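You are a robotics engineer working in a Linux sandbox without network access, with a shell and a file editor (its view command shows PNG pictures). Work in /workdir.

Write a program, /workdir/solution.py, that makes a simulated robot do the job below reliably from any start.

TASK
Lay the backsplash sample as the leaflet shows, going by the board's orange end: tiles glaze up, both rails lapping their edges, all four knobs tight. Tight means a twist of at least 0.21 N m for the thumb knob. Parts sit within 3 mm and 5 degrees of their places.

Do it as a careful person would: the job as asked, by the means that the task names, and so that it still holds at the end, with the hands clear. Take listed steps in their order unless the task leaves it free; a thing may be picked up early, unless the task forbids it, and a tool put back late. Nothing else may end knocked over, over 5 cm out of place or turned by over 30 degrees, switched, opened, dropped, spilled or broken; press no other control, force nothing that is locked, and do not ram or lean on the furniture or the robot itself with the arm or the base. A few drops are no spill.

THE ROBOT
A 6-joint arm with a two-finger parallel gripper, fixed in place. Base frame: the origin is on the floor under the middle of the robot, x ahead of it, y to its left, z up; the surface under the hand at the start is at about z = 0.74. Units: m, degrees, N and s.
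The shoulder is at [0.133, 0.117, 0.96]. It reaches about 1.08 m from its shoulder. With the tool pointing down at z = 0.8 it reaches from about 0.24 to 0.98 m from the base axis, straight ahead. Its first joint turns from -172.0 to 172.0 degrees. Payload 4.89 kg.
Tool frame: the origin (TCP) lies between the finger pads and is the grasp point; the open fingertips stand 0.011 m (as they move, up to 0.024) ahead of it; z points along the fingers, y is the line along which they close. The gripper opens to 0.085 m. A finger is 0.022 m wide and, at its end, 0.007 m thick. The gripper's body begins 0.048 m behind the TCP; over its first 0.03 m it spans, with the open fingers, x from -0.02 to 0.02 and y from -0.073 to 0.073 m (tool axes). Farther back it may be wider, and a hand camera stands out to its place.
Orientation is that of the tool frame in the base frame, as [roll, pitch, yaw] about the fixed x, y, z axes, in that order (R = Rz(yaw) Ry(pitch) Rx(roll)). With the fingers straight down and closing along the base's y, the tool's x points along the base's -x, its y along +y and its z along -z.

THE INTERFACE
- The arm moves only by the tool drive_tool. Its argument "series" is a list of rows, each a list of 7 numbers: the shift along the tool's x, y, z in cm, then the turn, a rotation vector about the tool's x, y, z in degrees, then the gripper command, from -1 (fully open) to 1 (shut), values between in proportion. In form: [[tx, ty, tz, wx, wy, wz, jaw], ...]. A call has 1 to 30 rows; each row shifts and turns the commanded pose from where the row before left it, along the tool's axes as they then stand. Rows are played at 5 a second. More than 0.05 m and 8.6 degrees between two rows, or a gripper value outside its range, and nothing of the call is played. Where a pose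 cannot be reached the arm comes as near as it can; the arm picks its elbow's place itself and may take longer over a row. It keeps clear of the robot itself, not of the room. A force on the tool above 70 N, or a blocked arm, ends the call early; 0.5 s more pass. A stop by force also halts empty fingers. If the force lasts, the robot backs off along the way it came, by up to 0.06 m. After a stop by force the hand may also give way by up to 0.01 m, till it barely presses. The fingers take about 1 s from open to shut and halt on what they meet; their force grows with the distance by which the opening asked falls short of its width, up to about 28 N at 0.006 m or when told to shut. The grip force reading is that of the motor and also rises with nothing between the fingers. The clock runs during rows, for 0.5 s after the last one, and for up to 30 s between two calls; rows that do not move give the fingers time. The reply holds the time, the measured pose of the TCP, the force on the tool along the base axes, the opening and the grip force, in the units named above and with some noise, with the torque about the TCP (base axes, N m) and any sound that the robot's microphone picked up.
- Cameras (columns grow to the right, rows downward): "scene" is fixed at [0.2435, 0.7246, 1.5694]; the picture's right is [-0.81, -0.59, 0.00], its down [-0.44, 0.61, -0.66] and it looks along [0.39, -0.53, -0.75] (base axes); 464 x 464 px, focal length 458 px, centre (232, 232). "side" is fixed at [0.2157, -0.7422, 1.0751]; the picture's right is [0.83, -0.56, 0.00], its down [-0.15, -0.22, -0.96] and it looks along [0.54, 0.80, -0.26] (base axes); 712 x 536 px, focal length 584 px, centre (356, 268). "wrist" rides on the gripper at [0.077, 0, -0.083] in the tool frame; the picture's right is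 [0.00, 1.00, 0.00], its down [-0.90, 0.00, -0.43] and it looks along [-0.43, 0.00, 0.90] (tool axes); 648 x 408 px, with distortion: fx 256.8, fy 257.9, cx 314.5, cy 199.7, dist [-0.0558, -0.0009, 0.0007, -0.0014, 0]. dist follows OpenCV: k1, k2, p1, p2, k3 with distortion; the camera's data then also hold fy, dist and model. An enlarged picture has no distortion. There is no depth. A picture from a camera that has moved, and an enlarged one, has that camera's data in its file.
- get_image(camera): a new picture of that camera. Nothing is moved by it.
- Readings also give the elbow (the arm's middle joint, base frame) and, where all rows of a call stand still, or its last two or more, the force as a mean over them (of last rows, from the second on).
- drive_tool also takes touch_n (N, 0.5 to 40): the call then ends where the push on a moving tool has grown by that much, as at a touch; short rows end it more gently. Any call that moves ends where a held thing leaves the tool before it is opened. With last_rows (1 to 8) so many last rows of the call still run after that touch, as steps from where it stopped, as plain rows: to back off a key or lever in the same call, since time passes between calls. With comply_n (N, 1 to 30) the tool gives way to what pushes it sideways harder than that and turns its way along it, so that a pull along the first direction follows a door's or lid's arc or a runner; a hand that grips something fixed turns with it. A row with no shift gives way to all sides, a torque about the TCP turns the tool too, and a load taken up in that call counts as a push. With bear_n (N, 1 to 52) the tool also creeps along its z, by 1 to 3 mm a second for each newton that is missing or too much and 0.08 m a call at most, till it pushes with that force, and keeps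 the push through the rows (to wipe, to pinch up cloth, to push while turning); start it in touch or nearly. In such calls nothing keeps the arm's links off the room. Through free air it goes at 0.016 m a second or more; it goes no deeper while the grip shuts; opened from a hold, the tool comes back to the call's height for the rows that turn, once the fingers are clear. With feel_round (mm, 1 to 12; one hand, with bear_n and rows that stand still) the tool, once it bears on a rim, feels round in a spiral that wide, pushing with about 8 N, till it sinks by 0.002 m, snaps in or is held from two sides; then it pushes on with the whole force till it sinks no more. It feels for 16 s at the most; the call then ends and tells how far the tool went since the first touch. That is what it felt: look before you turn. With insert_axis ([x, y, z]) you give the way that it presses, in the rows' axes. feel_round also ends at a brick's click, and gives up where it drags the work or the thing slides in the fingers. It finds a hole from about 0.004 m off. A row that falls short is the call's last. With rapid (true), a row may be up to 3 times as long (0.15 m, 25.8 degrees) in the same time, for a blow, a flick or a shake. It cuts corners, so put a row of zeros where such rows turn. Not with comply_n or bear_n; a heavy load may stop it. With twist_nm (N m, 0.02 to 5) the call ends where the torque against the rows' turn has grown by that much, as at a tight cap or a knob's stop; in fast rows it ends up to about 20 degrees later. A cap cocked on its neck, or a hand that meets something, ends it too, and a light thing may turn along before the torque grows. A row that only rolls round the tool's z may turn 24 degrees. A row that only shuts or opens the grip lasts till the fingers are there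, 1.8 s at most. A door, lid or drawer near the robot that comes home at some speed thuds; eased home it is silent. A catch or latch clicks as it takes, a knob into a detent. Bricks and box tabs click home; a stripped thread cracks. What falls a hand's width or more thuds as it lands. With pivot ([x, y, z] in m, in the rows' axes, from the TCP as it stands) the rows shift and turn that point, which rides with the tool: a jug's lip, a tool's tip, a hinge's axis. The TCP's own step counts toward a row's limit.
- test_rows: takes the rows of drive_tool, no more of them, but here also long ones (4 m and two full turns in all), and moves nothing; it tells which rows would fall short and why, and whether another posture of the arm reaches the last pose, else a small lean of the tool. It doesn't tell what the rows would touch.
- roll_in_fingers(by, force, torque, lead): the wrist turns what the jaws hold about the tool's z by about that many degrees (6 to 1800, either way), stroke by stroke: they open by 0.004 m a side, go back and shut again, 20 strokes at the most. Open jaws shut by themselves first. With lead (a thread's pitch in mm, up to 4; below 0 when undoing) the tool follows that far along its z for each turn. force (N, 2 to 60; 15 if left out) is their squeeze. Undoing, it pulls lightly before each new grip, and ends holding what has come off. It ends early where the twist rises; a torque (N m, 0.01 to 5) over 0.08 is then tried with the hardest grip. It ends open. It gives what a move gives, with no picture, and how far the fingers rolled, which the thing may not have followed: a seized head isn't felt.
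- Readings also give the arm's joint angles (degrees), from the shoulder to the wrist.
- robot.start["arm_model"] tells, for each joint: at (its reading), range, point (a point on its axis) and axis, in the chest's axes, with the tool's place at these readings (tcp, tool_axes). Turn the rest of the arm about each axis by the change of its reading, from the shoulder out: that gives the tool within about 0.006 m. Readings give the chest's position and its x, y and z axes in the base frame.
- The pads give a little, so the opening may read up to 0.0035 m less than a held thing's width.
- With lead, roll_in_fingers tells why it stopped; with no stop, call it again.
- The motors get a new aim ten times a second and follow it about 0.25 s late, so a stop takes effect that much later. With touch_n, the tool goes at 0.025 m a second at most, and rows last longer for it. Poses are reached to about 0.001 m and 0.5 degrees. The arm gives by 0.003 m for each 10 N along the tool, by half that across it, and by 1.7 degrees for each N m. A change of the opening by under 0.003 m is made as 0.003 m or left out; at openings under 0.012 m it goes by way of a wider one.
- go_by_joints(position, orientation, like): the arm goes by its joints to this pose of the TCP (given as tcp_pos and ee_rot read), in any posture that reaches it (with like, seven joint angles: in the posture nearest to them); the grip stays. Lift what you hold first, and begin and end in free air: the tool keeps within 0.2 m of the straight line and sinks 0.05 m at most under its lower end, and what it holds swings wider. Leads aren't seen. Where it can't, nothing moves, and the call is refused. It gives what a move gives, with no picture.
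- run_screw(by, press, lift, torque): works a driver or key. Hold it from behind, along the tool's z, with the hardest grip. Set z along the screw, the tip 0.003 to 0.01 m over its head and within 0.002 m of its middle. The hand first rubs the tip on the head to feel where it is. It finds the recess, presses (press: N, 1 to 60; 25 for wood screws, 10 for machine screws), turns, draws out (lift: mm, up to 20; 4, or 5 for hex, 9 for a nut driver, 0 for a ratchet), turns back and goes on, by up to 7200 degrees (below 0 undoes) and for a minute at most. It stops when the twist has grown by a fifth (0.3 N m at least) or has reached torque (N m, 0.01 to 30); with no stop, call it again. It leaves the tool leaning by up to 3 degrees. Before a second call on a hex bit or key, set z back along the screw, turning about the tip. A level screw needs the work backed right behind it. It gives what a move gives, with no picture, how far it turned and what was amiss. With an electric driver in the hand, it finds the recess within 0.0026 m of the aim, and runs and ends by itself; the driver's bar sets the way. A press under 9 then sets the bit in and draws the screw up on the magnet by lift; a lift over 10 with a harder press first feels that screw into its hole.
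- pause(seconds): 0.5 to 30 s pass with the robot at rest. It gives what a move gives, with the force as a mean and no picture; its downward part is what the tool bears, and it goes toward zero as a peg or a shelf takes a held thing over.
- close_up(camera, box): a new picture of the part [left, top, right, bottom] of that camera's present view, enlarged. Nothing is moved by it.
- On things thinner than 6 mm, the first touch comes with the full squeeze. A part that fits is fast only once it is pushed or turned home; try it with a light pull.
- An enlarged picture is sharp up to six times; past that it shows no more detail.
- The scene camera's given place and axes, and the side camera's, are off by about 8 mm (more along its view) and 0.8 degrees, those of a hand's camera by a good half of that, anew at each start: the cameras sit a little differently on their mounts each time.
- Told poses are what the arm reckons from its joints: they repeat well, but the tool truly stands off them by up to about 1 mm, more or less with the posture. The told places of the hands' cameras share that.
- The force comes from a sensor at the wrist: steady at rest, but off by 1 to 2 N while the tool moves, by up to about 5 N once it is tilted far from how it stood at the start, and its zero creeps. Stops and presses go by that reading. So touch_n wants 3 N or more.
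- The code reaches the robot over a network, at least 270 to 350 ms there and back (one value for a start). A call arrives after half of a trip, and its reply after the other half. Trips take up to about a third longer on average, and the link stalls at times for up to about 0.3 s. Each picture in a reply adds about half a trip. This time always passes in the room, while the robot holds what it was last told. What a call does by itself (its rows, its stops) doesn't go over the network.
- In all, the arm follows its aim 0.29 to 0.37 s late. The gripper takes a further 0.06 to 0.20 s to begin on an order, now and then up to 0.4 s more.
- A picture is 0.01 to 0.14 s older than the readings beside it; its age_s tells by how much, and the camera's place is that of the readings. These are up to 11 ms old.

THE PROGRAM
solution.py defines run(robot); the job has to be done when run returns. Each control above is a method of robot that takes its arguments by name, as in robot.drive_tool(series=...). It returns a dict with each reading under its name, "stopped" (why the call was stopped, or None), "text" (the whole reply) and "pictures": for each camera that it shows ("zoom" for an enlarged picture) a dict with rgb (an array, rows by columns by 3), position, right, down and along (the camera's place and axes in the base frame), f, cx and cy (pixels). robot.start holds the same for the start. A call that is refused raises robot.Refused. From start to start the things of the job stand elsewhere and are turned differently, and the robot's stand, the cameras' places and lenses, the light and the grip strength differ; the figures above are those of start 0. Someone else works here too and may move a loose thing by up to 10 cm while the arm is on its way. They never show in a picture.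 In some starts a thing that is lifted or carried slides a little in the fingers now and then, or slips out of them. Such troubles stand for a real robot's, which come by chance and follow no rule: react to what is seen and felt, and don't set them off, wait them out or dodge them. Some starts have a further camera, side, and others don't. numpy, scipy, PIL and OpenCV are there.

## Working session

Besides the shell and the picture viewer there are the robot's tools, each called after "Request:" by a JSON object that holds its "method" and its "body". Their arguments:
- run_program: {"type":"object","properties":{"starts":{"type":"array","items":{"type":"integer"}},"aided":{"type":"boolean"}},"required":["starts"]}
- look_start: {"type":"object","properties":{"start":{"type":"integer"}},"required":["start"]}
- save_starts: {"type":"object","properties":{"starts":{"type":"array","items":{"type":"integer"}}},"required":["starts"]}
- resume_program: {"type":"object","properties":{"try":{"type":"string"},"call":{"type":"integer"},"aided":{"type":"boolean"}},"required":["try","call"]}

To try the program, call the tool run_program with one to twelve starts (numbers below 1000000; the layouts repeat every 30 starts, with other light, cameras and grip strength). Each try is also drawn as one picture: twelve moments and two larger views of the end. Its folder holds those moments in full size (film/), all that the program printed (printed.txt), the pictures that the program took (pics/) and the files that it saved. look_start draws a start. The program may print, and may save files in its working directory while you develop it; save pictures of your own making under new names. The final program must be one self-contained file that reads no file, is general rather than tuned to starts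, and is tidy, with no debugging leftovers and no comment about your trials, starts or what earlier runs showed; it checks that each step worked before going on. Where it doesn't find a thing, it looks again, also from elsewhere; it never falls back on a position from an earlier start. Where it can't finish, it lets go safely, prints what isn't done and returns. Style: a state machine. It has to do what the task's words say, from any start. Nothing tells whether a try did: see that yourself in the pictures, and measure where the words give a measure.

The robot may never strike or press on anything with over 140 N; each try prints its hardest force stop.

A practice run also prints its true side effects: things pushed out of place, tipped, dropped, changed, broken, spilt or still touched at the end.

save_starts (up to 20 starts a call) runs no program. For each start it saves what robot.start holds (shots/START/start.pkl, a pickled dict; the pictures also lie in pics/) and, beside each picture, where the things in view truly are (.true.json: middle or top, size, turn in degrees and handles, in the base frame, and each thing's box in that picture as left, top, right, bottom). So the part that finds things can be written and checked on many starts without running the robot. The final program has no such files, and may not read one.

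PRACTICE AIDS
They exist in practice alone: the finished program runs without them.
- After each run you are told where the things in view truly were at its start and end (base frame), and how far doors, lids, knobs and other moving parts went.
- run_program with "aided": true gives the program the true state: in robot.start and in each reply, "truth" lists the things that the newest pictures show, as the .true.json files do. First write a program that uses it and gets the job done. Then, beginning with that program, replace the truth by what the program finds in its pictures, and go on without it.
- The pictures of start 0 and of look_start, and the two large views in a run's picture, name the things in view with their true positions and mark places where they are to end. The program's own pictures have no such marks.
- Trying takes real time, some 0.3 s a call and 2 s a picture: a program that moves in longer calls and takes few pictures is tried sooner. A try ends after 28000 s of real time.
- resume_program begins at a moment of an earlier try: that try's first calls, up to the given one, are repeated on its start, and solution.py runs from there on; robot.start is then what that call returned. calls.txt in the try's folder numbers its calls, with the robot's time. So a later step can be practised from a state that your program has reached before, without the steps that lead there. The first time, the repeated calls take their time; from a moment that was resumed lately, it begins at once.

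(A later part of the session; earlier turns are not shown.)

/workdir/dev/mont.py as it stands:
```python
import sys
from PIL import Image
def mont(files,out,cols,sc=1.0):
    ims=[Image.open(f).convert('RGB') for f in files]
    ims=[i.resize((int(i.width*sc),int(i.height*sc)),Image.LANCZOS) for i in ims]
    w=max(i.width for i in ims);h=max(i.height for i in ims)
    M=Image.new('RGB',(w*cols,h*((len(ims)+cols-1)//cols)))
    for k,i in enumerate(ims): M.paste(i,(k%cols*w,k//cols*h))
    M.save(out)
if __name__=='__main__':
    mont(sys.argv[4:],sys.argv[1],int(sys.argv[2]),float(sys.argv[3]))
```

```bash
cd /workdir; cut -c1-170 runs/004_start0/printed.txt | grep -v "^\['stop" | sed 's/stopped in row.*got//' | head -130; ls runs/004_start0
```

```text
move0 2.9 [-0.5 -0.1 -0.3] [-0.1002  0.1999  0.1002] [0.2, 0.6, 0.1] None
move1 4.0 [ 0.3  0.3 -0.3] [-0.0001  0.1     0.1   ] [0.5, 0.1, 0.1] None
 still 5.4 [ 0.3  0.2 -0.3] [-0.0001  0.1     0.1   ] [0.5, 0.1, -0.1] None
move0 9.2 [ 0.  -0.9 -0.1] [ 0.1987 -0.5005 -0.3009] [1.0, 0.1, 0.0] None
move1 10.4 [ 0.2  0.5 -0.1] [-0.0998 -0.1002  0.2001] [0.6, 0.2, -0.2] None
 still 11.8 [0.3 0.5 0. ] [-0.0999 -0.1001  0.1001] [0.4, 0.0, -0.3] None
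move0 15.2 [-0.6  0.1 -0.1] [-0.0636  0.2144 -0.0998] [0.3, 0.1, 0.1] None
move1 16.4 [ 0.3 -0.1 -0.1] [ 0.0524  0.2954 -0.1   ] [0.1, 0.3, 0.0] None
 still 17.7 [0.3 0.  0. ] [ 0.0349  0.1969 -0.1   ] [0.2, 0.3, -0.1] None
move0 23.5 [0.  0.4 0.2] [0.1    0.0002 0.2   ] [0.1, 0.1, -0.8] None
 still 24.9 [-0.2  0.5  0.4] [0.1    0.0003 0.3   ] [0.2, 0.1, -0.6] None
move0 28.2 [0.3 0.1 0. ] [-0.1998 -0.2002  0.1003] [0.6, 0.1, -0.4] None
move1 29.4 [-0.4 -0.5  0.2] [ 0.2003  0.0995 -0.2998] [0.4, 0.1, -0.2] None
 still 30.8 [-0.4 -0.5  0.2] [ 0.2003  0.0995 -0.2998] [0.4, 0.2, 0.2] None
move0 34.2 [0.5 0.1 0.3] [ 0.2145 -0.0632  0.3002] [-0.1, -0.1, -0.3] None
move1 35.4 [0.5 0.1 0.2] [-0.1503  0.2782 -0.0997] [0.2, -0.1, -0.2] None
 still 36.7 [0.6 0.1 0.3] [-0.1503  0.2782 -0.0997] [0.2, 0.2, -0.2] None
move0 42.5 [ 0.7  0.2 -0.1] [-0.0002 -0.2    -0.1   ] [0.1, 0.2, -0.3] None
move1 43.7 [-0.8  0.6  0. ] [-0.0003 -0.2    -0.2   ] [0.3, 0.4, -0.2] None
 still 45.1 [-0.8  0.6  0. ] [-0.0003 -0.2    -0.2   ] [0.5, 0.3, 0.1] None
move0 47.3 [ 0.3 -1.   0. ] [-0.101   0.2996  0.4003] [-0.1, 0.5, -0.5] None
move1 48.5 [0.4 0.6 0.2] [ 0.0998 -0.1002 -0.1999] [-0.1, 0.4, -0.1] None
 still 49.9 [0.3 0.6 0.2] [ 0.0998 -0.1002 -0.1999] [-0.1, 0.4, -0.3] None
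move0 52.1 [-0.6 -0.3 -0.5] [ 0.1002  0.0998 -0.2001] [0.8, 0.4, -0.4] None
move1 53.3 [0.2 0.3 0.5] [ 0.1003 -0.0997  0.3001] [0.1, 0.6, -0.4] None
 still 54.6 [0.2 0.3 0.5] [ 0.1003 -0.0997  0.3001] [-0.2, 0.5, -0.4] None
move0 57.1 [ 0.3 -0.3 -0.3] [-0.3     0.0005 -0.2   ] [0.1, -0.3, -0.1] None
move1 58.2 [-0.1  0.5 -0.6] [-0.1997  0.2003 -0.1997] [0.1, 0.2, -0.3] None
 still 59.6 [ 0.   0.3 -0.7] [-0.1997  0.2003 -0.1997] [0.0, 0.2, -0.1] None
move0 61.8 [0.1 0.9 0.4] [ 0.1003 -0.0997  0.3001] [0.0, 0.1, 0.3] None
move1 63.0 [-0.4 -0.3  0.2] [ 0.1008 -0.2997  0.3003] [-0.2, 0.1, -0.2] None
 still 64.4 [-0.4  0.1  0.2] [ 0.1005 -0.1997  0.3002] [-0.1, 0.0, -0.2] None
move0 66.8 [1.3 0.7 0.7] [ 0.1002  0.0998 -0.2001] [-0.2, -0.4, -0.2] None
move1 67.9 [-0.6 -0.5 -0.3] [ 0.2003  0.1997 -0.2003] [0.6, 0.1, 0.3] None
 still 69.3 [-0.5 -0.5 -0.2] [ 0.2003  0.1997 -0.2003] [0.8, 0.4, 0.3] None
move0 71.5 [-0.1  0.7  0.5] [-0.3     0.0005 -0.2   ] [0.0, 0.1, -0.1] None
move1 72.7 [ 0.2 -0.2 -0.5] [-0.1997 -0.1005  0.2998] [-0.3, 0.1, 0.2] None
 still 74.1 [ 0.   0.1 -0.3] [-0.1997 -0.1005  0.2998] [0.0, 0.1, 0.2] None
small 0.01 75.7 [0. 0. 0.] [0. 0. 0.] [-0.2, -0.2, 0.2] None
small 0.01 76.9 [0. 0. 0.] [0. 0. 0.] [-0.2, 0.1, -0.1] None
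small 0.02 78.1 [0. 0. 0.] [0. 0. 0.] [-0.1, 0.1, 0.0] None
small 0.02 79.2 [-0.6  0.6  0. ] [0. 0. 0.] [-0.1, 0.4, 0.1] None
small 0.05 80.4 [-0.5  0.8 -1. ] [-0.  -0.  -0.5] [-0.1, 0.0, -0.3] None
small -0.01 81.7 [-0.5  0.8 -1. ] [-0.  -0.  -0.5] [0.2, 0.0, 0.0] None
small -0.02 82.9 [-0.5  0.8 -1. ] [-0.  -0.  -0.5] [0.2, 0.2, -0.1] None
small -0.05 84.0 [ 0.1 -0.1  0.4] [0. 0. 0.] [-0.1, 0.4, 0.0] None
move0 88.4 [-2.6  0.7 -3. ] [ 0.3998 -0.1007 -0.1997] [0.3, 0.3, -0.3] None
 still 89.8 [-1.9  0.2 -2.8] [ 0.3    -0.0005 -0.2   ] [0.5, 0.5, -0.2] None
move0 93.5 [ 0.   0.2 -0.7] [ 0.1005 -0.1997  0.3002] [0.2, 0.1, 0.4] None
 still 94.9 [ 0.   0.2 -0.5] [ 0.0005 -0.2     0.3   ] [0.1, 0.3, 0.4] None
touch -1 0.0853 0.4 [0.7003, -0.42, 0.7507] [0.2, 0.0, 0.2] stopped in row 27: the force on the tool changed by as much as was asked; the commanded pose now lies on the r
    [0.7003, -0.42, 0.7507] [0.13, 0.26, 0.05]
move0 103.9 [-0.4  0.6 -0.5] [-0.2995  0.2008 -0.2995] [0.2, -0.2, -0.4] None
 still 105.3 [-0.3  0.2 -0.3] [-0.1997  0.2003 -0.1997] [-0.2, 0.3, -0.7] None
move0 109.0 [-0.2  0.2  0.1] [ 0.  -0.  -0.2] [0.6, 0.5, 0.3] None
 still 110.4 [-0.3  0.2 -0.1] [ 0.0998 -0.1002 -0.1999] [0.4, 0.3, 0.4] None
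touch -0.6 0.0685 0.2 [0.7001, -0.4199, 0.7566] [0.1, 0.0, 0.9] stopped in row 22: the force on the tool changed by as much as was asked; the commanded pose now lies on t
    [0.7001, -0.4199, 0.7567] [-0.22, 0.17, 0.65]
move0 118.3 [-0.1 -0.1 -0.3] [-0.2008  0.2995  0.3005] [0.3, 0.7, 0.2] None
 still 119.7 [-0.1 -0.1 -0.2] [-0.2008  0.2995  0.3005] [0.4, 0.3, -0.4] None
move0 123.4 [0.  0.1 0.4] [ 0.0997 -0.1003 -0.2999] [0.0, 0.0, -0.1] None
 still 124.8 [0.  0.1 0.5] [ 0.0998 -0.1002 -0.1999] [-0.1, 0.2, 0.0] None
touch -0.2 0.0512 0.2 [0.7, -0.42, 0.7606] [-0.1, 0.0, 1.1] stopped in row 18: the force on the tool changed by as much as was asked; the commanded pose now lies on the r
    [0.7, -0.42, 0.7606] [-0.02, 0.09, 0.61]
move0 131.9 [-0.1  0.3 -0.2] [ 0.0998 -0.1002 -0.1999] [-0.1, 0.3, -0.1] None
 still 133.2 [-0.1  0.3 -0.1] [ 0.0998 -0.1002 -0.1999] [0.0, -0.1, -0.4] None
move0 137.2 [0.1 0.2 0.4] [ 0.0997 -0.1003 -0.2999] [0.0, 0.7, 0.4] None
 still 138.5 [0.1 0.2 0.5] [ 0.0998 -0.1002 -0.1999] [-0.2, 0.5, 0.4] None
touch 0.3 0.0304 0.1 [0.6999, -0.4198, 0.7633] [-0.1, 0.5, 0.8] stopped in row 16: the force on the tool changed by as much as was asked; the commanded pose now lies on t
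    [0.6999, -0.4198, 0.7633] [0.02, 0.48, 0.36]
move0 145.2 [ 0.3 -0.3  0.6] [-0.1992  0.3005 -0.2995] [-0.1, 0.2, 0.2] None
 still 146.6 [ 0.2 -0.3  0.5] [-0.1992  0.3005 -0.2995] [0.1, 0.0, -0.3] None
move0 150.3 [-0.2  0.3 -0.4] [ 0.1003 -0.0997  0.3001] [0.3, -0.2, -0.3] None
 still 151.7 [-0.2  0.3 -0.3] [ 0.1003 -0.0997  0.3001] [0.3, 0.2, -0.3] None
touch 0.6 0.0172 0.0 [0.6999, -0.4199, 0.7642] [0.3, -0.1, 0.7] stopped in row 13: the force on the tool changed by as much as was asked; the commanded pose now lies on t
    [0.6999, -0.4199, 0.7642] [0.27, 0.05, 0.41]
move0 157.8 [-0.3  0.3 -0.7] [ 0.1002 -0.0998  0.2001] [0.2, -0.1, -0.7] None
 still 159.2 [-0.3  0.3 -0.6] [ 0.1003 -0.0997  0.3001] [0.3, -0.1, -0.4] None
move0 163.0 [0.1 0.1 0.2] [-0.1992  0.3005 -0.2995] [-0.2, 0.1, 0.1] None
 still 164.3 [0.1 0.2 0.4] [-0.1992  0.3005 -0.2995] [-0.1, -0.1, -0.1] None
touch 1 0.0 20.2 [0.7002, -0.4199, 0.7639] [0.7, 0.3, 0.5] stopped in row 15: the force on the tool changed by as much as was asked; the commanded pose now lies on the ro
    [0.7002, -0.4199, 0.7639] [0.42, 0.27, 0.09]
time_s: 169.8
tcp_pos: [0.7002, -0.4199, 0.7639]
ee_rot: [-179.8, -0.3, 179.7]
contact_force: [0.5, 0.5, 0.1]
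mean force: [0.42, 0.27, 0.09]
wrist_torque: [-0.06, 0.04, 0.03]
width: 0.0
finger_force: 20.5
joint angles: [-43.2, 51.1, 0.0, 73.3, 124.3, 90.3, -43.0]
elbow: [0.3061, -0.2211, 1.227]
joints allow a turn about the tool's z of: [210.0, -130.0]
chest position: [0.0001, 0.0, 0.9597]
chest axes: [[1.0, 0.0, 0.0], [0.0, 1.0, 0.0], [0.0, 0.0, 1.0]]
move0 170.9 [ 0.   0.  -0.2] [ 0.0995 -0.2003 -0.2998] [0.4, -0.2, -0.5] None
 still 172.3 [ 0.   0.  -0.2] [ 0.0997 -0.1003 -0.2999] [0.4, 0.0, -0.5] None
move0 175.5 [-3.2  0.3 -0.5] [-0.1998 -0.2002  0.0997] [0.3, -0.2, -0.3] None
 still 176.9 [-3.2 -0.1 -0.6] [ 0.0003 -0.2     0.2   ] [0.6, -0.4, -0.3] None
0.97 every row is in reach
0.98 every row is in reach
0.985 every row is in reach
0.99 would fall short: row 1 (row 1: joint 3 at its end (1 is at the shoulder); short by 0.006 m and 0.0 degrees; no clear posture reaches the last pose from here; it doe
1.0 would fall short: row 1 (row 1: joint 3 at its end (1 is at the shoulder); short by 0.016 m and 0.0 degrees; no clear posture reaches the last pose from here; it does
calls.txt
film
film.png
pics
printed.txt
shots_a.pkl
solution.py
```

```bash
cd /workdir; python3 dev/mont.py /tmp/m.png 3 1 $(ls runs/004_start0/pics/*zoom.png | head -9); grep -m2 "^\['stop" runs/004_start0/printed.txt; cat $(ls runs/004_start0/pics/*zoom.json | head -1)
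```

```text
['stopped', 'text', '1.89 times; it has an f, cx and cy of its own', 'truth', 'pictures'] 1.89 times; it has an f, cx and cy of its own
['stopped', 'text', '1.89 times; it has an f, cx and cy of its own', 'truth', 'pictures'] 1.89 times; it has an f, cx and cy of its own
{"position": [0.7037, 0.091, 0.9428], "right": [-0.0011, 1.0, 0.0007], "down": [0.9035, 0.0007, 0.4286], "along": [0.4286, 0.001, -0.9035], "f": 484.7, "cx": 302.7, "cy": 279.2, "age_s": 0.038}
```

View /tmp/m.png

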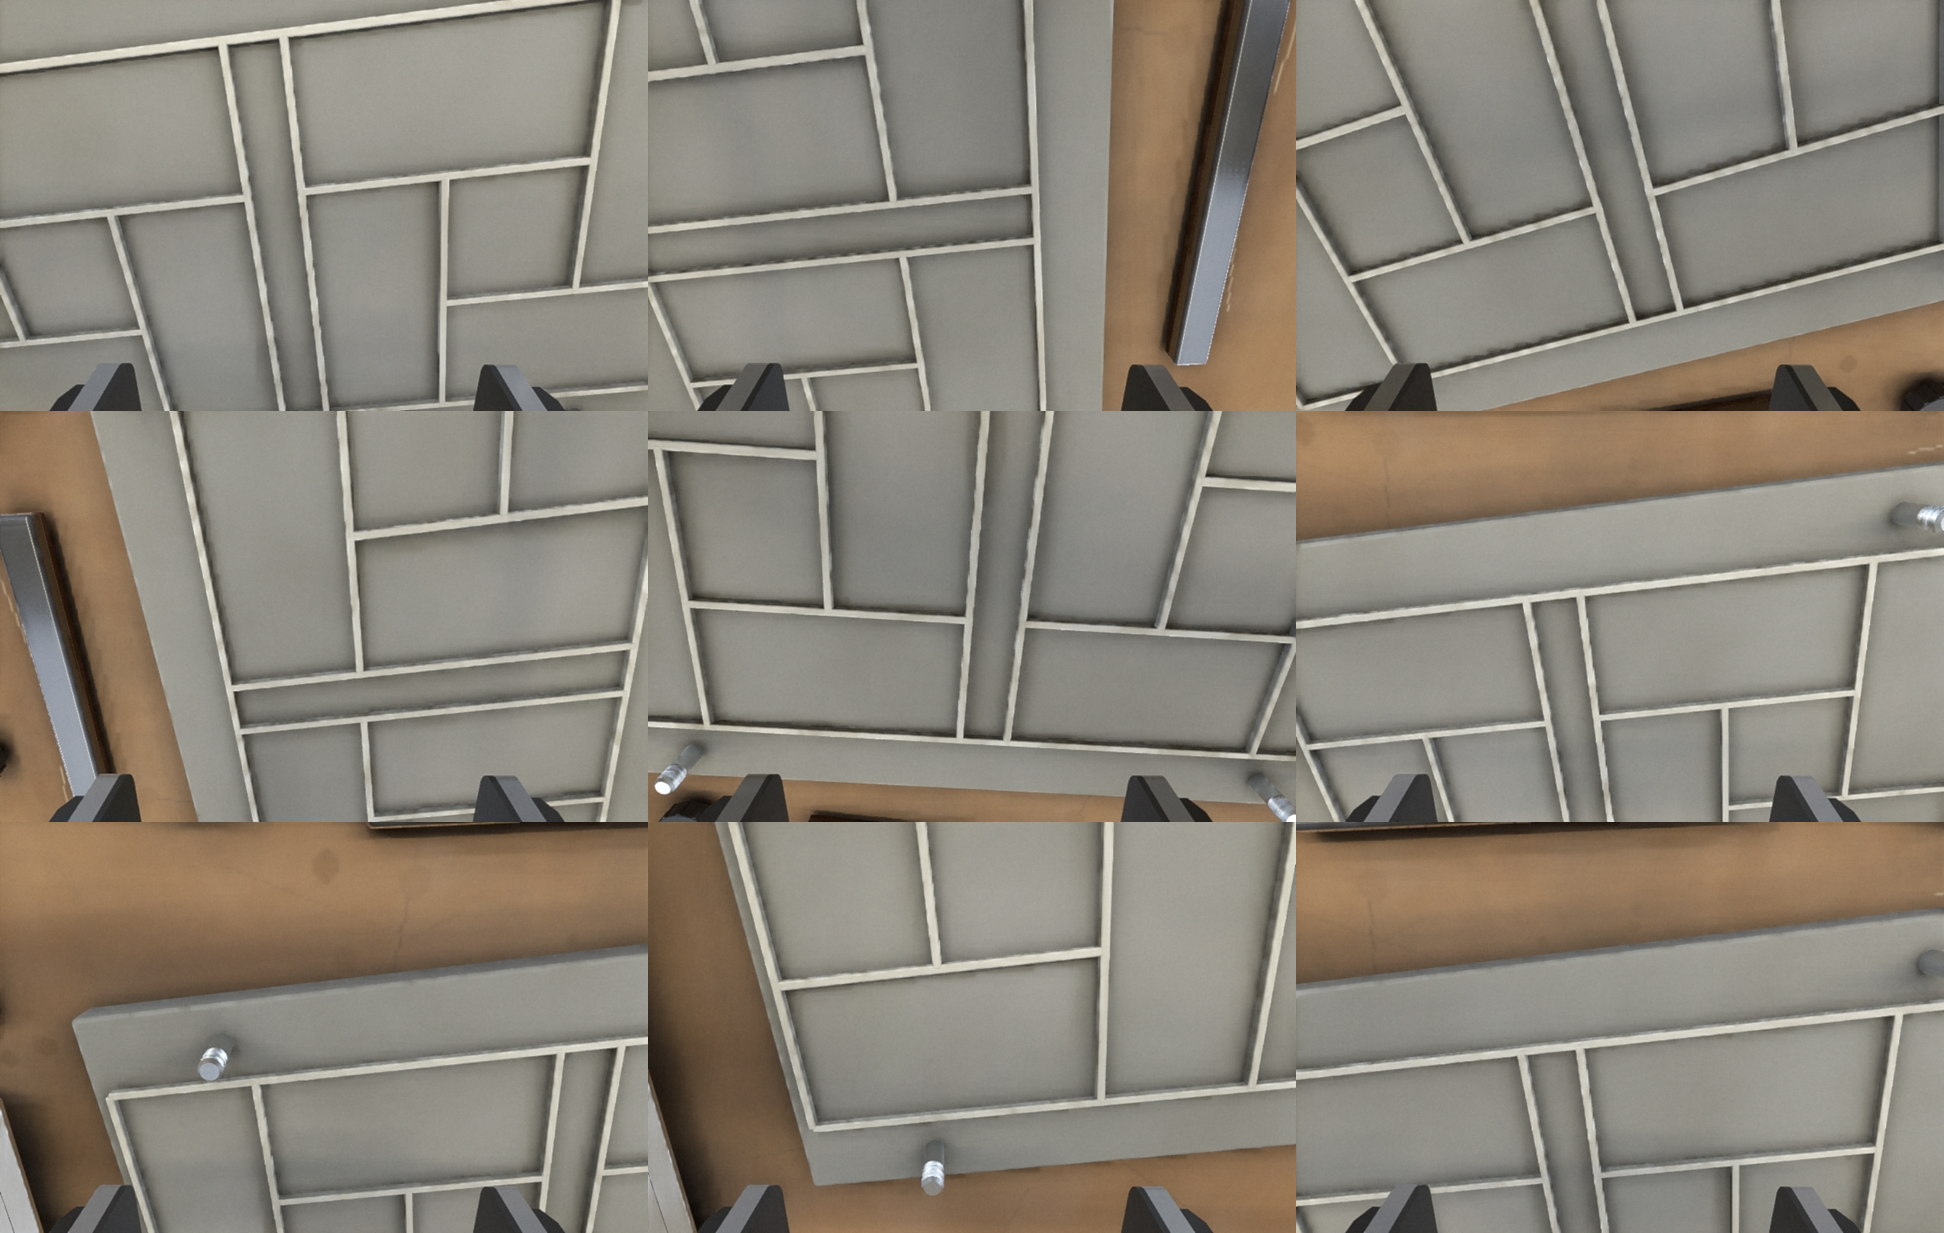

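```bash
cd /workdir; cat > dev/geo.py <<'E'
import numpy as np, cv2, pickle
from scipy.spatial.transform import Rotation as Rot
from scipy.optimize import least_squares
from scipy.ndimage import map_coordinates, gaussian_filter1d
np.set_printoptions(precision=4,suppress=True,linewidth=200)
def Rz(a): return Rot.from_euler('z',a,degrees=True).as_matrix()
def rv(v): return Rot.from_rotvec(v).as_matrix()
class Cam:
    def __init__(s,p,he=np.zeros(6)):
        s.pic=p; s.rgb=p['rgb']
        R=np.stack([p['right'],p['down'],p['along']],1); U,_,Vt=np.linalg.svd(R); s.R0=U@Vt; s.p0=np.array(p['position'],float)
        s.f=p['f']; s.fy=p.get('fy',p['f']); s.c=np.array([p['cx'],p['cy']])-0.5; s.dist=p.get('dist'); s.set(he)
    def set(s,he):
        s.p=s.p0+s.R0@he[:3]; s.R=s.R0@rv(he[3:]); return s
    def proj(s,X):
        q=(np.asarray(X)-s.p)@s.R; x=q[...,0]/q[...,2]; y=q[...,1]/q[...,2]
        if s.dist is not None:
            k1,k2,p1,p2,k3=s.dist; r=x*x+y*y; k=1+k1*r+k2*r*r
            x,y=x*k+2*p1*x*y+p2*(r+2*x*x),y*k+p1*(r+2*y*y)+2*p2*x*y
        return np.stack([x*s.f+s.c[0],y*s.fy+s.c[1]],-1)
    def ray(s,uv):
        uv=np.asarray(uv,float); d=np.stack([(uv[...,0]-s.c[0])/s.f,(uv[...,1]-s.c[1])/s.fy,np.ones(uv.shape[:-1])],-1)
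        return d@s.R.T
    def onz(s,uv,z):
        d=s.ray(uv); return s.p+d*((z-s.p[2])/d[...,2])[...,None]
    def sample(s,X,img=None):
        uv=s.proj(X).astype('f4'); img=s.rgb if img is None else img
        return cv2.remap(img,uv[...,0],uv[...,1],cv2.INTER_LINEAR)
def ortho(cam,c,yaw,z,w,h,res):
    a,b=np.meshgrid(np.arange(-w/2,w/2,res)+res/2,-(np.arange(-h/2,h/2,res)+res/2))
    X=np.stack([a,b,0*a],-1)@Rz(yaw).T+[c[0],c[1],z]
    return cam.sample(X)
E
cat > /tmp/a.py <<'E'
import sys; sys.path.insert(0,'/workdir/dev')
from geo import *
sh=pickle.load(open('/workdir/runs/004_start0/shots_a.pkl','rb'))
cams=[Cam(p) for r,p in sh]
# params: lines  u-lines (const u) and v-lines
def ribs(g):
    a,b,c,d,e,f=g  # u: a=10.5,b=65.5,c=120.5,d=175.5 ; v: e=27.5,f=82.5
    L=[((-d,f),(d,f)),((-d,-f),(d,-f))]
    for s in(-1,1):
        L+=[((s*a,-f),(s*a,f)),((s*d,-f),(s*d,f)),((s*b,-e),(s*b,f)),((s*c,-f),(s*c,e)),((s*b,e),(s*d,e)),((s*a,-e),(s*c,-e))]
    return np.array(L)/1000
g0=np.array([10.5,65.5,120.5,175.5,27.5,82.5])
x=np.r_[np.zeros(6),0.78,0.091,0.761,0,0,np.radians(-84),g0]
def pts(x,idx,t):
    L=ribs(x[12:18])[idx]; P=L[:,0]+(L[:,1]-L[:,0])*t[:,None]; T=L[:,1]-L[:,0]; T/=np.linalg.norm(T,axis=1)[:,None]
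    R=rv([x[9],x[10],0])@rv([0,0,x[11]]); P3=np.c_[P,0*t]@R.T+x[6:9]; N=np.c_[-T[:,1],T[:,0],0*t]@R.T
    return P3,N,R
ims=[ortho(c,x[6:8],-84,x[8],0.42,0.26,0.0007) for c in cams[:6]]
cv2.imwrite('/tmp/m.png',np.vstack([np.hstack(ims[:3]),np.hstack(ims[3:6])])[...,::-1])
L=ribs(g0); idx=[];t=[]
for i,l in enumerate(L):
    n=int(np.linalg.norm(l[1]-l[0])/0.003); tt=(np.arange(n)+.5)/n; idx+= [i]*n; t+=list(tt)
idx=np.array(idx);t=np.array(t)
for rng,free in((0.009,12),(0.005,12),(0.003,18),(0.002,18),(0.002,18)):
    obs=[];W=[]
    for c in cams:
        c.set(x[:6]); P,N,R=pts(x,idx,t); s=np.arange(-rng-0.004,rng+0.004,0.0001)
        X=P[:,None]+N[:,None]*s[None,:,None]; uv=c.proj(X)
        ok=((uv>2)&(uv<[645,408])).all((1,2))
        I=c.sample(X,c.rgb.astype('f4').mean(2))
        D=gaussian_filter1d(I,2.5,axis=1,order=1)
        sc=np.minimum(np.roll(D,15,1),-np.roll(D,-15,1)); sc[:,:40]=0; sc[:,-40:]=0
        k=sc.argmax(1); r=np.arange(len(k))
        ok&=sc[r,k]>1.5
        kl=np.array([kk-22+D[i,kk-22:kk-8].argmax() if ok[i] else 0 for i,kk in enumerate(k)]); kr=np.array([kk+8+D[i,kk+8:kk+22].argmin() if ok[i] else 0 for i,kk in enumerate(k)])
        W+=list((kr-kl)[ok]*0.1)
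        obs.append((ok,c.proj(P+N*((s[kl]+s[kr])/2)[:,None])[ok]))
    def res(y,per=False):
        z=x.copy(); z[:free]=y; out=[]
        P,N,R=pts(z,idx,t)
        for c,(ok,uv) in zip(cams,obs):
            c.set(z[:6]); d=c.ray(uv); n=R[:,2]; Q=c.p+d*(((z[6:9]-c.p)@n)/(d@n))[:,None]
            out.append(((Q-P[ok])*N[ok]).sum(1)*1000)
        if per: return out
        return np.concatenate(out+[z[:3]/0.005*0.3])
    x[:free]=least_squares(res,x[:free],loss='soft_l1',f_scale=0.3,x_scale='jac').x
    print('he mm',x[:3]*1000,'deg',np.degrees(x[3:6]),'board',x[6:9],np.degrees(x[9:12]),x[12:],'w',np.median(W))
    print('  ',np.array([np.median(abs(r)) for r in res(x[:free],True)]))
print('tool frame',np.diag([-1,1,-1])@cams[0].R0@x[:3])
# per view pose
for c,(ok,uv) in zip(cams,obs):
    def r1(y):
        z=x.copy(); z[6:12]=y; P,N,R=pts(z,idx,t); c.set(x[:6]); d=c.ray(uv); n=R[:,2]; Q=c.p+d*(((z[6:9]-c.p)@n)/(d@n))[:,None]
        return ((Q-P[ok])*N[ok]).sum(1)*1000
    y=least_squares(r1,x[6:12],loss='soft_l1',f_scale=0.1,x_scale='jac').x
    print((y-x[6:12])[:3]*1000,np.degrees(y-x[6:12])[3:],np.median(abs(r1(y))),ok.sum())
np.save('/tmp/x0.npy',x)
E
python3 /tmp/a.py
```

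```text
he mm [ -1.0294   7.6764 -19.3581] deg [ 0.0356 -0.131  -0.2671] board [0.7803 0.0819 0.7806] [  0.0472   0.0938 -83.3956] [ 10.5  65.5 120.5 175.5  27.5  82.5] w 2.8000000000000003
   [0.0715 0.1106 0.1194 0.1697 0.0426 0.0529 0.0846 0.132  0.069  0.0586 0.055  0.085 ]
he mm [ -0.8579   4.3211 -12.0824] deg [ 0.0812 -0.1682 -0.2798] board [0.7803 0.0819 0.7725] [  0.0304   0.0737 -83.3924] [ 10.5  65.5 120.5 175.5  27.5  82.5] w 2.8000000000000003
   [0.0847 0.1758 0.1035 0.1322 0.0537 0.0565 0.1116 0.1415 0.075  0.046  0.0463 0.0779]
he mm [ -0.8812   4.7529 -13.1248] deg [ 0.049  -0.1618 -0.2753] board [0.7803 0.0819 0.7738] [  0.0282   0.0555 -83.3965] [ 10.4799  65.435  120.3848 175.3912  27.4846  82.4735] w 2.8000000000000003
   [0.079  0.1788 0.1016 0.1422 0.0534 0.0532 0.0682 0.0928 0.0615 0.0553 0.0585 0.1173]
he mm [ -0.8721   4.762  -13.1377] deg [ 0.05   -0.1641 -0.2759] board [0.7803 0.0819 0.7738] [  0.0264   0.0539 -83.3965] [ 10.4791  65.433  120.3895 175.3907  27.4847  82.4698] w 2.8000000000000003
   [0.1001 0.2002 0.0987 0.1489 0.0518 0.0502 0.0534 0.1013 0.0512 0.0515 0.0508 0.1057]
he mm [ -0.8746   4.7847 -13.1886] deg [ 0.0494 -0.1633 -0.2762] board [0.7803 0.0819 0.7739] [  0.0269   0.0542 -83.3964] [ 10.4789  65.4329 120.3886 175.3914  27.4841  82.4707] w 2.8000000000000003
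   [0.0999 0.1998 0.0995 0.1496 0.0501 0.0503 0.0501 0.0993 0.0505 0.0511 0.0505 0.1472]
tool frame [ 0.0013 -0.0009 -0.014 ]
[ 0.1057 -0.0945 -0.1628] [ 0.009  -0.0393 -0.0033] 0.048546656970097496 379
[-0.1286 -0.1488 -0.2075] [0.2037 0.1547 0.0231] 0.0615710362342271 283
[ 0.082   0.0691 -0.187 ] [0.0703 0.096  0.0008] 0.03776298035305511 308
[-0.1373 -0.1572 -0.0549] [-0.2194  0.069  -0.0182] 0.05015479086678702 287
[0.0269 0.0622 0.0135] [-0.0128  0.0891  0.0196] 0.03655879963736361 361
[0.0182 0.0849 0.0052] [-0.0197 -0.0123  0.0061] 0.037914381109130466 324
[-0.0868  0.1267  0.1606] [-0.0034 -0.017  -0.0038] 0.033963598754825505 204
[-0.2413  0.1225  0.3166] [ 0.0718 -0.1033  0.0294] 0.030229797198187733 187
[ 0.0477 -0.0908 -0.0113] [ 0.002  -0.02    0.0061] 0.03077061495710033 230
[ 0.0287 -0.0524 -0.0074] [ 0.008  -0.0717  0.0304] 0.031097417983790548 206
[0.0153 0.1064 0.0193] [-0.1449 -0.0547 -0.0277] 0.04086653610380294 162
[0.1093 0.1671 0.1551] [-0.0546 -0.046   0.0129] 0.02140887525715635 137
```

View /tmp/m.png

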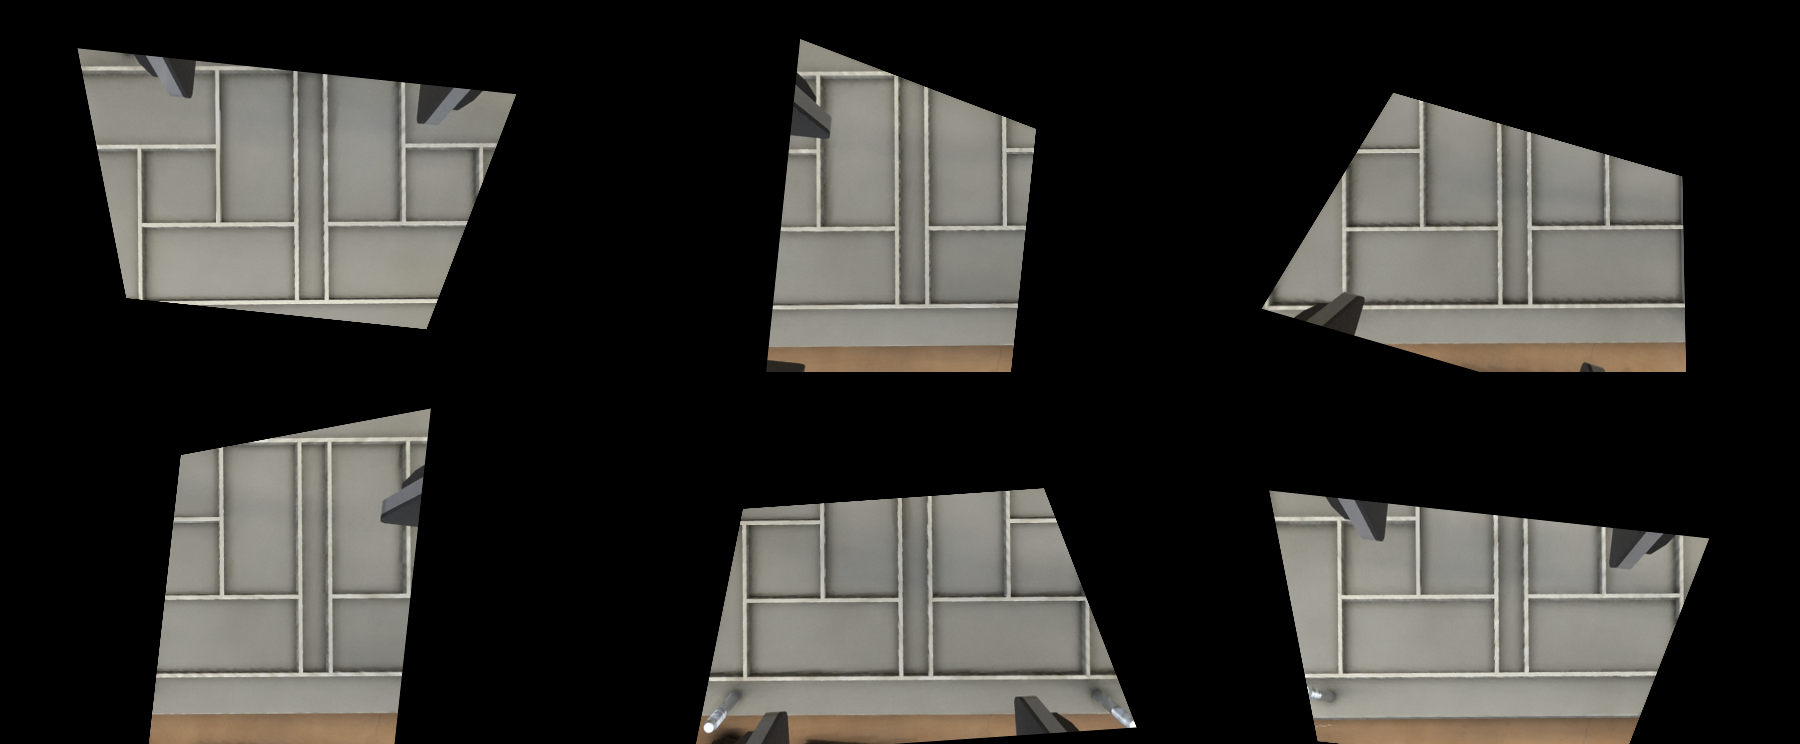

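```bash
cd /workdir; cat > dev/mini.py <<'E'
import numpy as np, pickle
from scipy.spatial.transform import Rotation as Rot
np.set_printoptions(precision=2,suppress=True,linewidth=200)
def Rz(a): return Rot.from_euler('z',a,degrees=True).as_matrix()
def Ry(a): return Rot.from_euler('y',a,degrees=True).as_matrix()
DOWN=np.diag([-1.,1,-1])
def jaw_of(w): return float(np.clip(1-w/0.0425,-1,1))
def tip(w): return float(np.interp(w,[0,.0172,.0304,.0512,.0685,.0853],[.0239,.0242,.0233,.0206,.0166,.0107]))
class A:
    def __init__(s,robot):
        s.robot=robot; s.r=robot.start; s.jaw=-1.; s.p,s.R=s.pose(); s.shots=[]
    def pose(s): return np.array(s.r['tcp_pos']),Rot.from_euler('xyz',s.r['ee_rot'],degrees=True).as_matrix()
    def go(s,p,R=None,step=0.04,ang=8,still=0,**k):
        p=np.array(p,float); R=s.R if R is None else R
        rv=Rot.from_matrix(s.R.T@R).as_rotvec(degrees=True); d=p-s.p
        n=int(max(1,np.ceil(np.linalg.norm(d)/step-1e-6),np.ceil(np.linalg.norm(rv)/ang)))
        out=[];Rc=s.R
        for i in range(n):
            out.append([*map(float,Rc.T@d/n*100),*map(float,rv/n),s.jaw]); Rc=Rc@Rot.from_rotvec(rv/n,degrees=True).as_matrix()
        out+=[[0,0,0,0,0,0,s.jaw]]*still
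        for i in range(0,len(out),30):
            s.r=s.robot.drive_tool(series=out[i:i+30],**k)
            if s.r['stopped']: break
        if s.r['stopped']:
            u=d/np.linalg.norm(d); s.p=s.p+u*((s.pose()[0]-s.p)@u)
        else: s.p=p
        s.R=R
        return s.r
    def grip(s,jaw,n=2):
        s.jaw=float(jaw); s.r=s.robot.drive_tool(series=[[0,0,0,0,0,0,s.jaw]]*n); return s.r
    def err(s,tag=''):
        p,R=s.pose(); print(tag,s.r['time_s'],(p-s.p)*1000,Rot.from_matrix(R@s.R.T).as_rotvec(degrees=True),s.r.get('mean force',s.r['contact_force']),s.r['width'],s.r['finger_force'],'z',p[2].round(4),(s.r['stopped'] or '')[:60])
    def shot(s,box=None,cam='wrist'):
        r=s.robot.close_up(camera=cam,box=box) if box else s.robot.get_image(camera=cam)
        s.shots.append((dict(s.r,pictures=None),list(r['pictures'].values())[0]))
    def save(s): pickle.dump(s.shots,open('shots.pkl','wb'))
E
cat dev/mini.py > solution.py; cat >> solution.py <<'E'
def run(robot):
    a=A(robot); rng=np.random.default_rng(0)
    c=np.array([0.78,0.091,0.85])
    a.go(c,DOWN); a.err('first')
    for k in range(3): a.grip(-1,5); a.err('wait')
    for k in range(8):
        d=rng.normal(size=3)*0.01; a.go(c+d,Rz(rng.normal()*3)@DOWN); a.go(c,DOWN); a.err('ret fast')
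    for k in range(4):
        a.go(c+[0,0,0.01],DOWN); a.err('   up'); a.go(c,DOWN,step=0.002); a.err('down slow')
    for ax in range(3):
        for k in range(8):
            a.go(a.p+np.eye(3)[ax]*0.0003); a.err('creep%d'%ax)
        for k in range(5):
            a.go(a.p-np.eye(3)[ax]*0.0003); a.err('back%d'%ax)
    for k in range(6):
        a.go(a.p,Rz(0.15)@a.R); a.err('yaw')
    # heights
    B=Rz(-83.4); b0=np.array([0.7803,0.0819,0])
    a.grip(1)
    for name,uv,yaw in(('floor',(-0.093,0),0),('rib',(-0.0105,0.04),0),('rib',(0.0655,0.04),0),('floor',(0.093,0),0)):
        q=b0+B@[*uv,0]; a.go(q+[0,0,0.80],Rz(6.6)@DOWN); a.go(q+[0,0,0.772],step=0.001,touch_n=3); a.err(name); a.go(q+[0,0,0.82])
    a.grip(-1)
    for p,yaw in(((0.755,0.354),0),((0.66,0.354),0),((0.90,0.354),0),((0.80,-0.165),0),((0.611,0.209),0),((0.619,0.07),90),((0.647,-0.184),0),((0.785,-0.225),0)):
        a.go([*a.p[:2],0.83]); a.go([*p,0.81],Rz(yaw)@DOWN); a.shot([190,110,440,268]); a.shot([100,20,540,300])
    a.save()
E
```

```text
(no output)
```

Request:
{"method": "run_program", "body": {"starts": [0]}}

```text
start 0: the program ran to its end; ended at 165 s after 119 calls; force stops 0; side effects: none; picture: runs/005_start0/film.png
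truly, at the start (base frame, m): tile sample board middle [0.78, 0.091, 0.764], turned -84.0 degrees; black liner tile middle [0.619, 0.07, 0.746], turned 2.0 degrees; blue square tile middle [1.034, 0.387, 0.746], turned 115.0 degrees; green long tile middle [0.645, 0.433, 0.746], turned 1.0 degrees; green long tile middle [0.664, 0.563, 0.746], turned -102.0 degrees; white long tile middle [0.814, 0.455, 0.746], turned 17.0 degrees; white long tile middle [0.776, 0.569, 0.746], turned 97.0 degrees; blue square tile middle [0.887, -0.248, 0.746], turned -115.0 degrees; white long tile middle [0.647, -0.184, 0.746], turned 12.0 degrees; white long tile middle [0.634, -0.29, 0.746], turned 170.0 degrees; green long tile middle [0.785, -0.225, 0.746], turned 0.0 degrees; green long tile middle [0.829, -0.35, 0.746], turned -158.0 degrees; edge rail middle [0.755, 0.354, 0.748], turned -177.0 degrees; edge rail middle [0.894, -0.165, 0.748], turned 1.0 degrees; thumb knob middle [0.614, 0.292, 0.748], turned -99.0 degrees; thumb knob middle [0.611, 0.209, 0.748], turned -170.0 degrees
truly, at the end (base frame, m): tile sample board middle [0.78, 0.091, 0.764], turned -84.0 degrees; black liner tile middle [0.619, 0.07, 0.746], turned 2.0 degrees; blue square tile middle [1.034, 0.387, 0.746], turned 115.0 degrees; green long tile middle [0.645, 0.433, 0.746], turned 1.0 degrees; green long tile middle [0.664, 0.563, 0.746], turned -102.0 degrees; white long tile middle [0.814, 0.455, 0.746], turned 17.0 degrees; white long tile middle [0.776, 0.569, 0.746], turned 97.0 degrees; blue square tile middle [0.887, -0.248, 0.746], turned -115.0 degrees; white long tile middle [0.647, -0.184, 0.746], turned 12.0 degrees; white long tile middle [0.634, -0.29, 0.746], turned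 170.0 degrees; green long tile middle [0.785, -0.225, 0.746], turned 0.0 degrees; green long tile middle [0.829, -0.35, 0.746], turned -158.0 degrees; edge rail middle [0.755, 0.354, 0.748], turned -177.0 degrees; edge rail middle [0.894, -0.165, 0.748], turned 1.0 degrees; thumb knob middle [0.614, 0.292, 0.748], turned -99.0 degrees; thumb knob middle [0.611, 0.209, 0.748], turned -170.0 degrees
 0.1 z 0.8499 
back1 67.3 [ 0.4 -0.4 -0.2] [ 0.  -0.  -0.2] [0.1, 0.2, -0.4] 0.0853 0.0 z 0.8498 
back1 68.5 [-0.6 -0.7  0. ] [ 0.  -0.  -0.2] [0.2, 0.3, -0.1] 0.0853 0.0 z 0.85 
back1 69.7 [-0.1 -0.9  0. ] [ 0.  -0.  -0.2] [-0.2, 0.3, -0.1] 0.0853 0.0 z 0.85 
back1 70.8 [-0.1 -0.6  0. ] [ 0.  -0.  -0.2] [0.0, 0.3, -0.1] 0.0853 0.1 z 0.85 
creep2 72.0 [-0.1 -0.6 -0.3] [ 0.  -0.  -0.2] [-0.1, 0.3, -0.2] 0.0853 0.1 z 0.85 
creep2 73.2 [-0.1 -0.6 -0.6] [ 0.  -0.  -0.2] [0.1, 0.3, 0.0] 0.0853 0.0 z 0.85 
creep2 74.3 [ 0.2 -0.7  0. ] [ 0.  -0.  -0.2] [0.2, 0.1, 0.1] 0.0853 0.0 z 0.8509 
creep2 75.5 [ 0.2 -0.7 -0.3] [ 0.  -0.  -0.2] [0.1, 0.0, 0.0] 0.0853 0.1 z 0.8509 
creep2 76.7 [ 0.2 -0.7 -0.6] [ 0.  -0.  -0.2] [0.0, 0.1, 0.0] 0.0853 0.0 z 0.8509 
creep2 77.9 [-0.1 -0.7  0.2] [ 0.  -0.  -0.2] [0.3, 0.0, -0.1] 0.0853 0.0 z 0.852 
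creep2 79.1 [-0.1 -0.7 -0.4] [ 0.  -0.  -0.2] [0.2, -0.1, -0.2] 0.0853 0.1 z 0.8517 
creep2 80.3 [-0.1 -0.6  0.2] [ 0.  -0.  -0.2] [0.4, 0.1, -0.1] 0.0853 0.0 z 0.8526 
back2 81.5 [-0.1 -0.6  0.2] [ 0.  -0.  -0.2] [0.2, 0.2, -0.2] 0.0853 0.0 z 0.8523 
back2 82.8 [-0.1 -0.6  0.5] [ 0.  -0.  -0.2] [0.3, 0.2, -0.1] 0.0853 0.2 z 0.8523 
back2 83.9 [ 0.  -0.5 -0.1] [ 0.  -0.  -0.2] [-0.1, -0.2, -0.4] 0.0853 0.0 z 0.8514 
back2 85.1 [ 0.  -0.5  0.2] [ 0.  -0.  -0.2] [0.3, 0.2, -0.3] 0.0853 0.1 z 0.8514 
back2 86.3 [ 0.  -0.5  0.5] [ 0.  -0.  -0.2] [0.1, 0.1, -0.2] 0.0853 0.1 z 0.8514 
yaw 87.5 [ 0.  -0.5  0.5] [ 0.   -0.   -0.35] [0.2, 0.2, -0.5] 0.0853 0.0 z 0.8514 
yaw 88.7 [ 0.  -0.5  0.5] [-0. -0.  0.] [0.3, 0.1, -0.3] 0.0853 0.0 z 0.8514 
yaw 89.8 [ 0.  -0.4  0.5] [-0.   -0.   -0.15] [0.3, -0.1, -0.4] 0.0853 0.1 z 0.8514 
yaw 91.0 [ 0.  -0.4  0.5] [-0.  -0.  -0.3] [0.6, 0.1, -0.3] 0.0853 0.0 z 0.8514 
yaw 92.2 [ 0.  -0.4  0.5] [0.   0.   0.05] [0.4, -0.1, -0.2] 0.0853 0.1 z 0.8514 
yaw 93.3 [ 0.  -0.4  0.5] [ 0.   0.  -0.1] [0.3, 0.0, -0.4] 0.0853 0.0 z 0.8514 
floor 101.9 [ 0.29 -0.68  0.  ] [-0.02  0.2   0.  ] [0.4, 0.2, 0.3] 0.0 21.3 z 0.7837 stopped in row 19: the force on the tool changed by as much 
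rib 108.5 [-0.43 -1.13  0.  ] [-0.02  0.2   0.  ] [0.4, 0.4, 0.6] 0.0 21.0 z 0.7879 stopped in row 15: the force on the tool changed by as much 
rib 115.0 [-0.06 -0.53  0.  ] [-0.02  0.2   0.  ] [0.4, -0.4, 0.7] 0.0 21.8 z 0.7879 stopped in row 15: the force on the tool changed by as much 
floor 122.2 [-0.19 -0.72  0.  ] [-0.02  0.2   0.  ] [0.6, 0.3, 0.5] 0.0 21.3 z 0.7837 stopped in row 19: the force on the tool changed by as much
```

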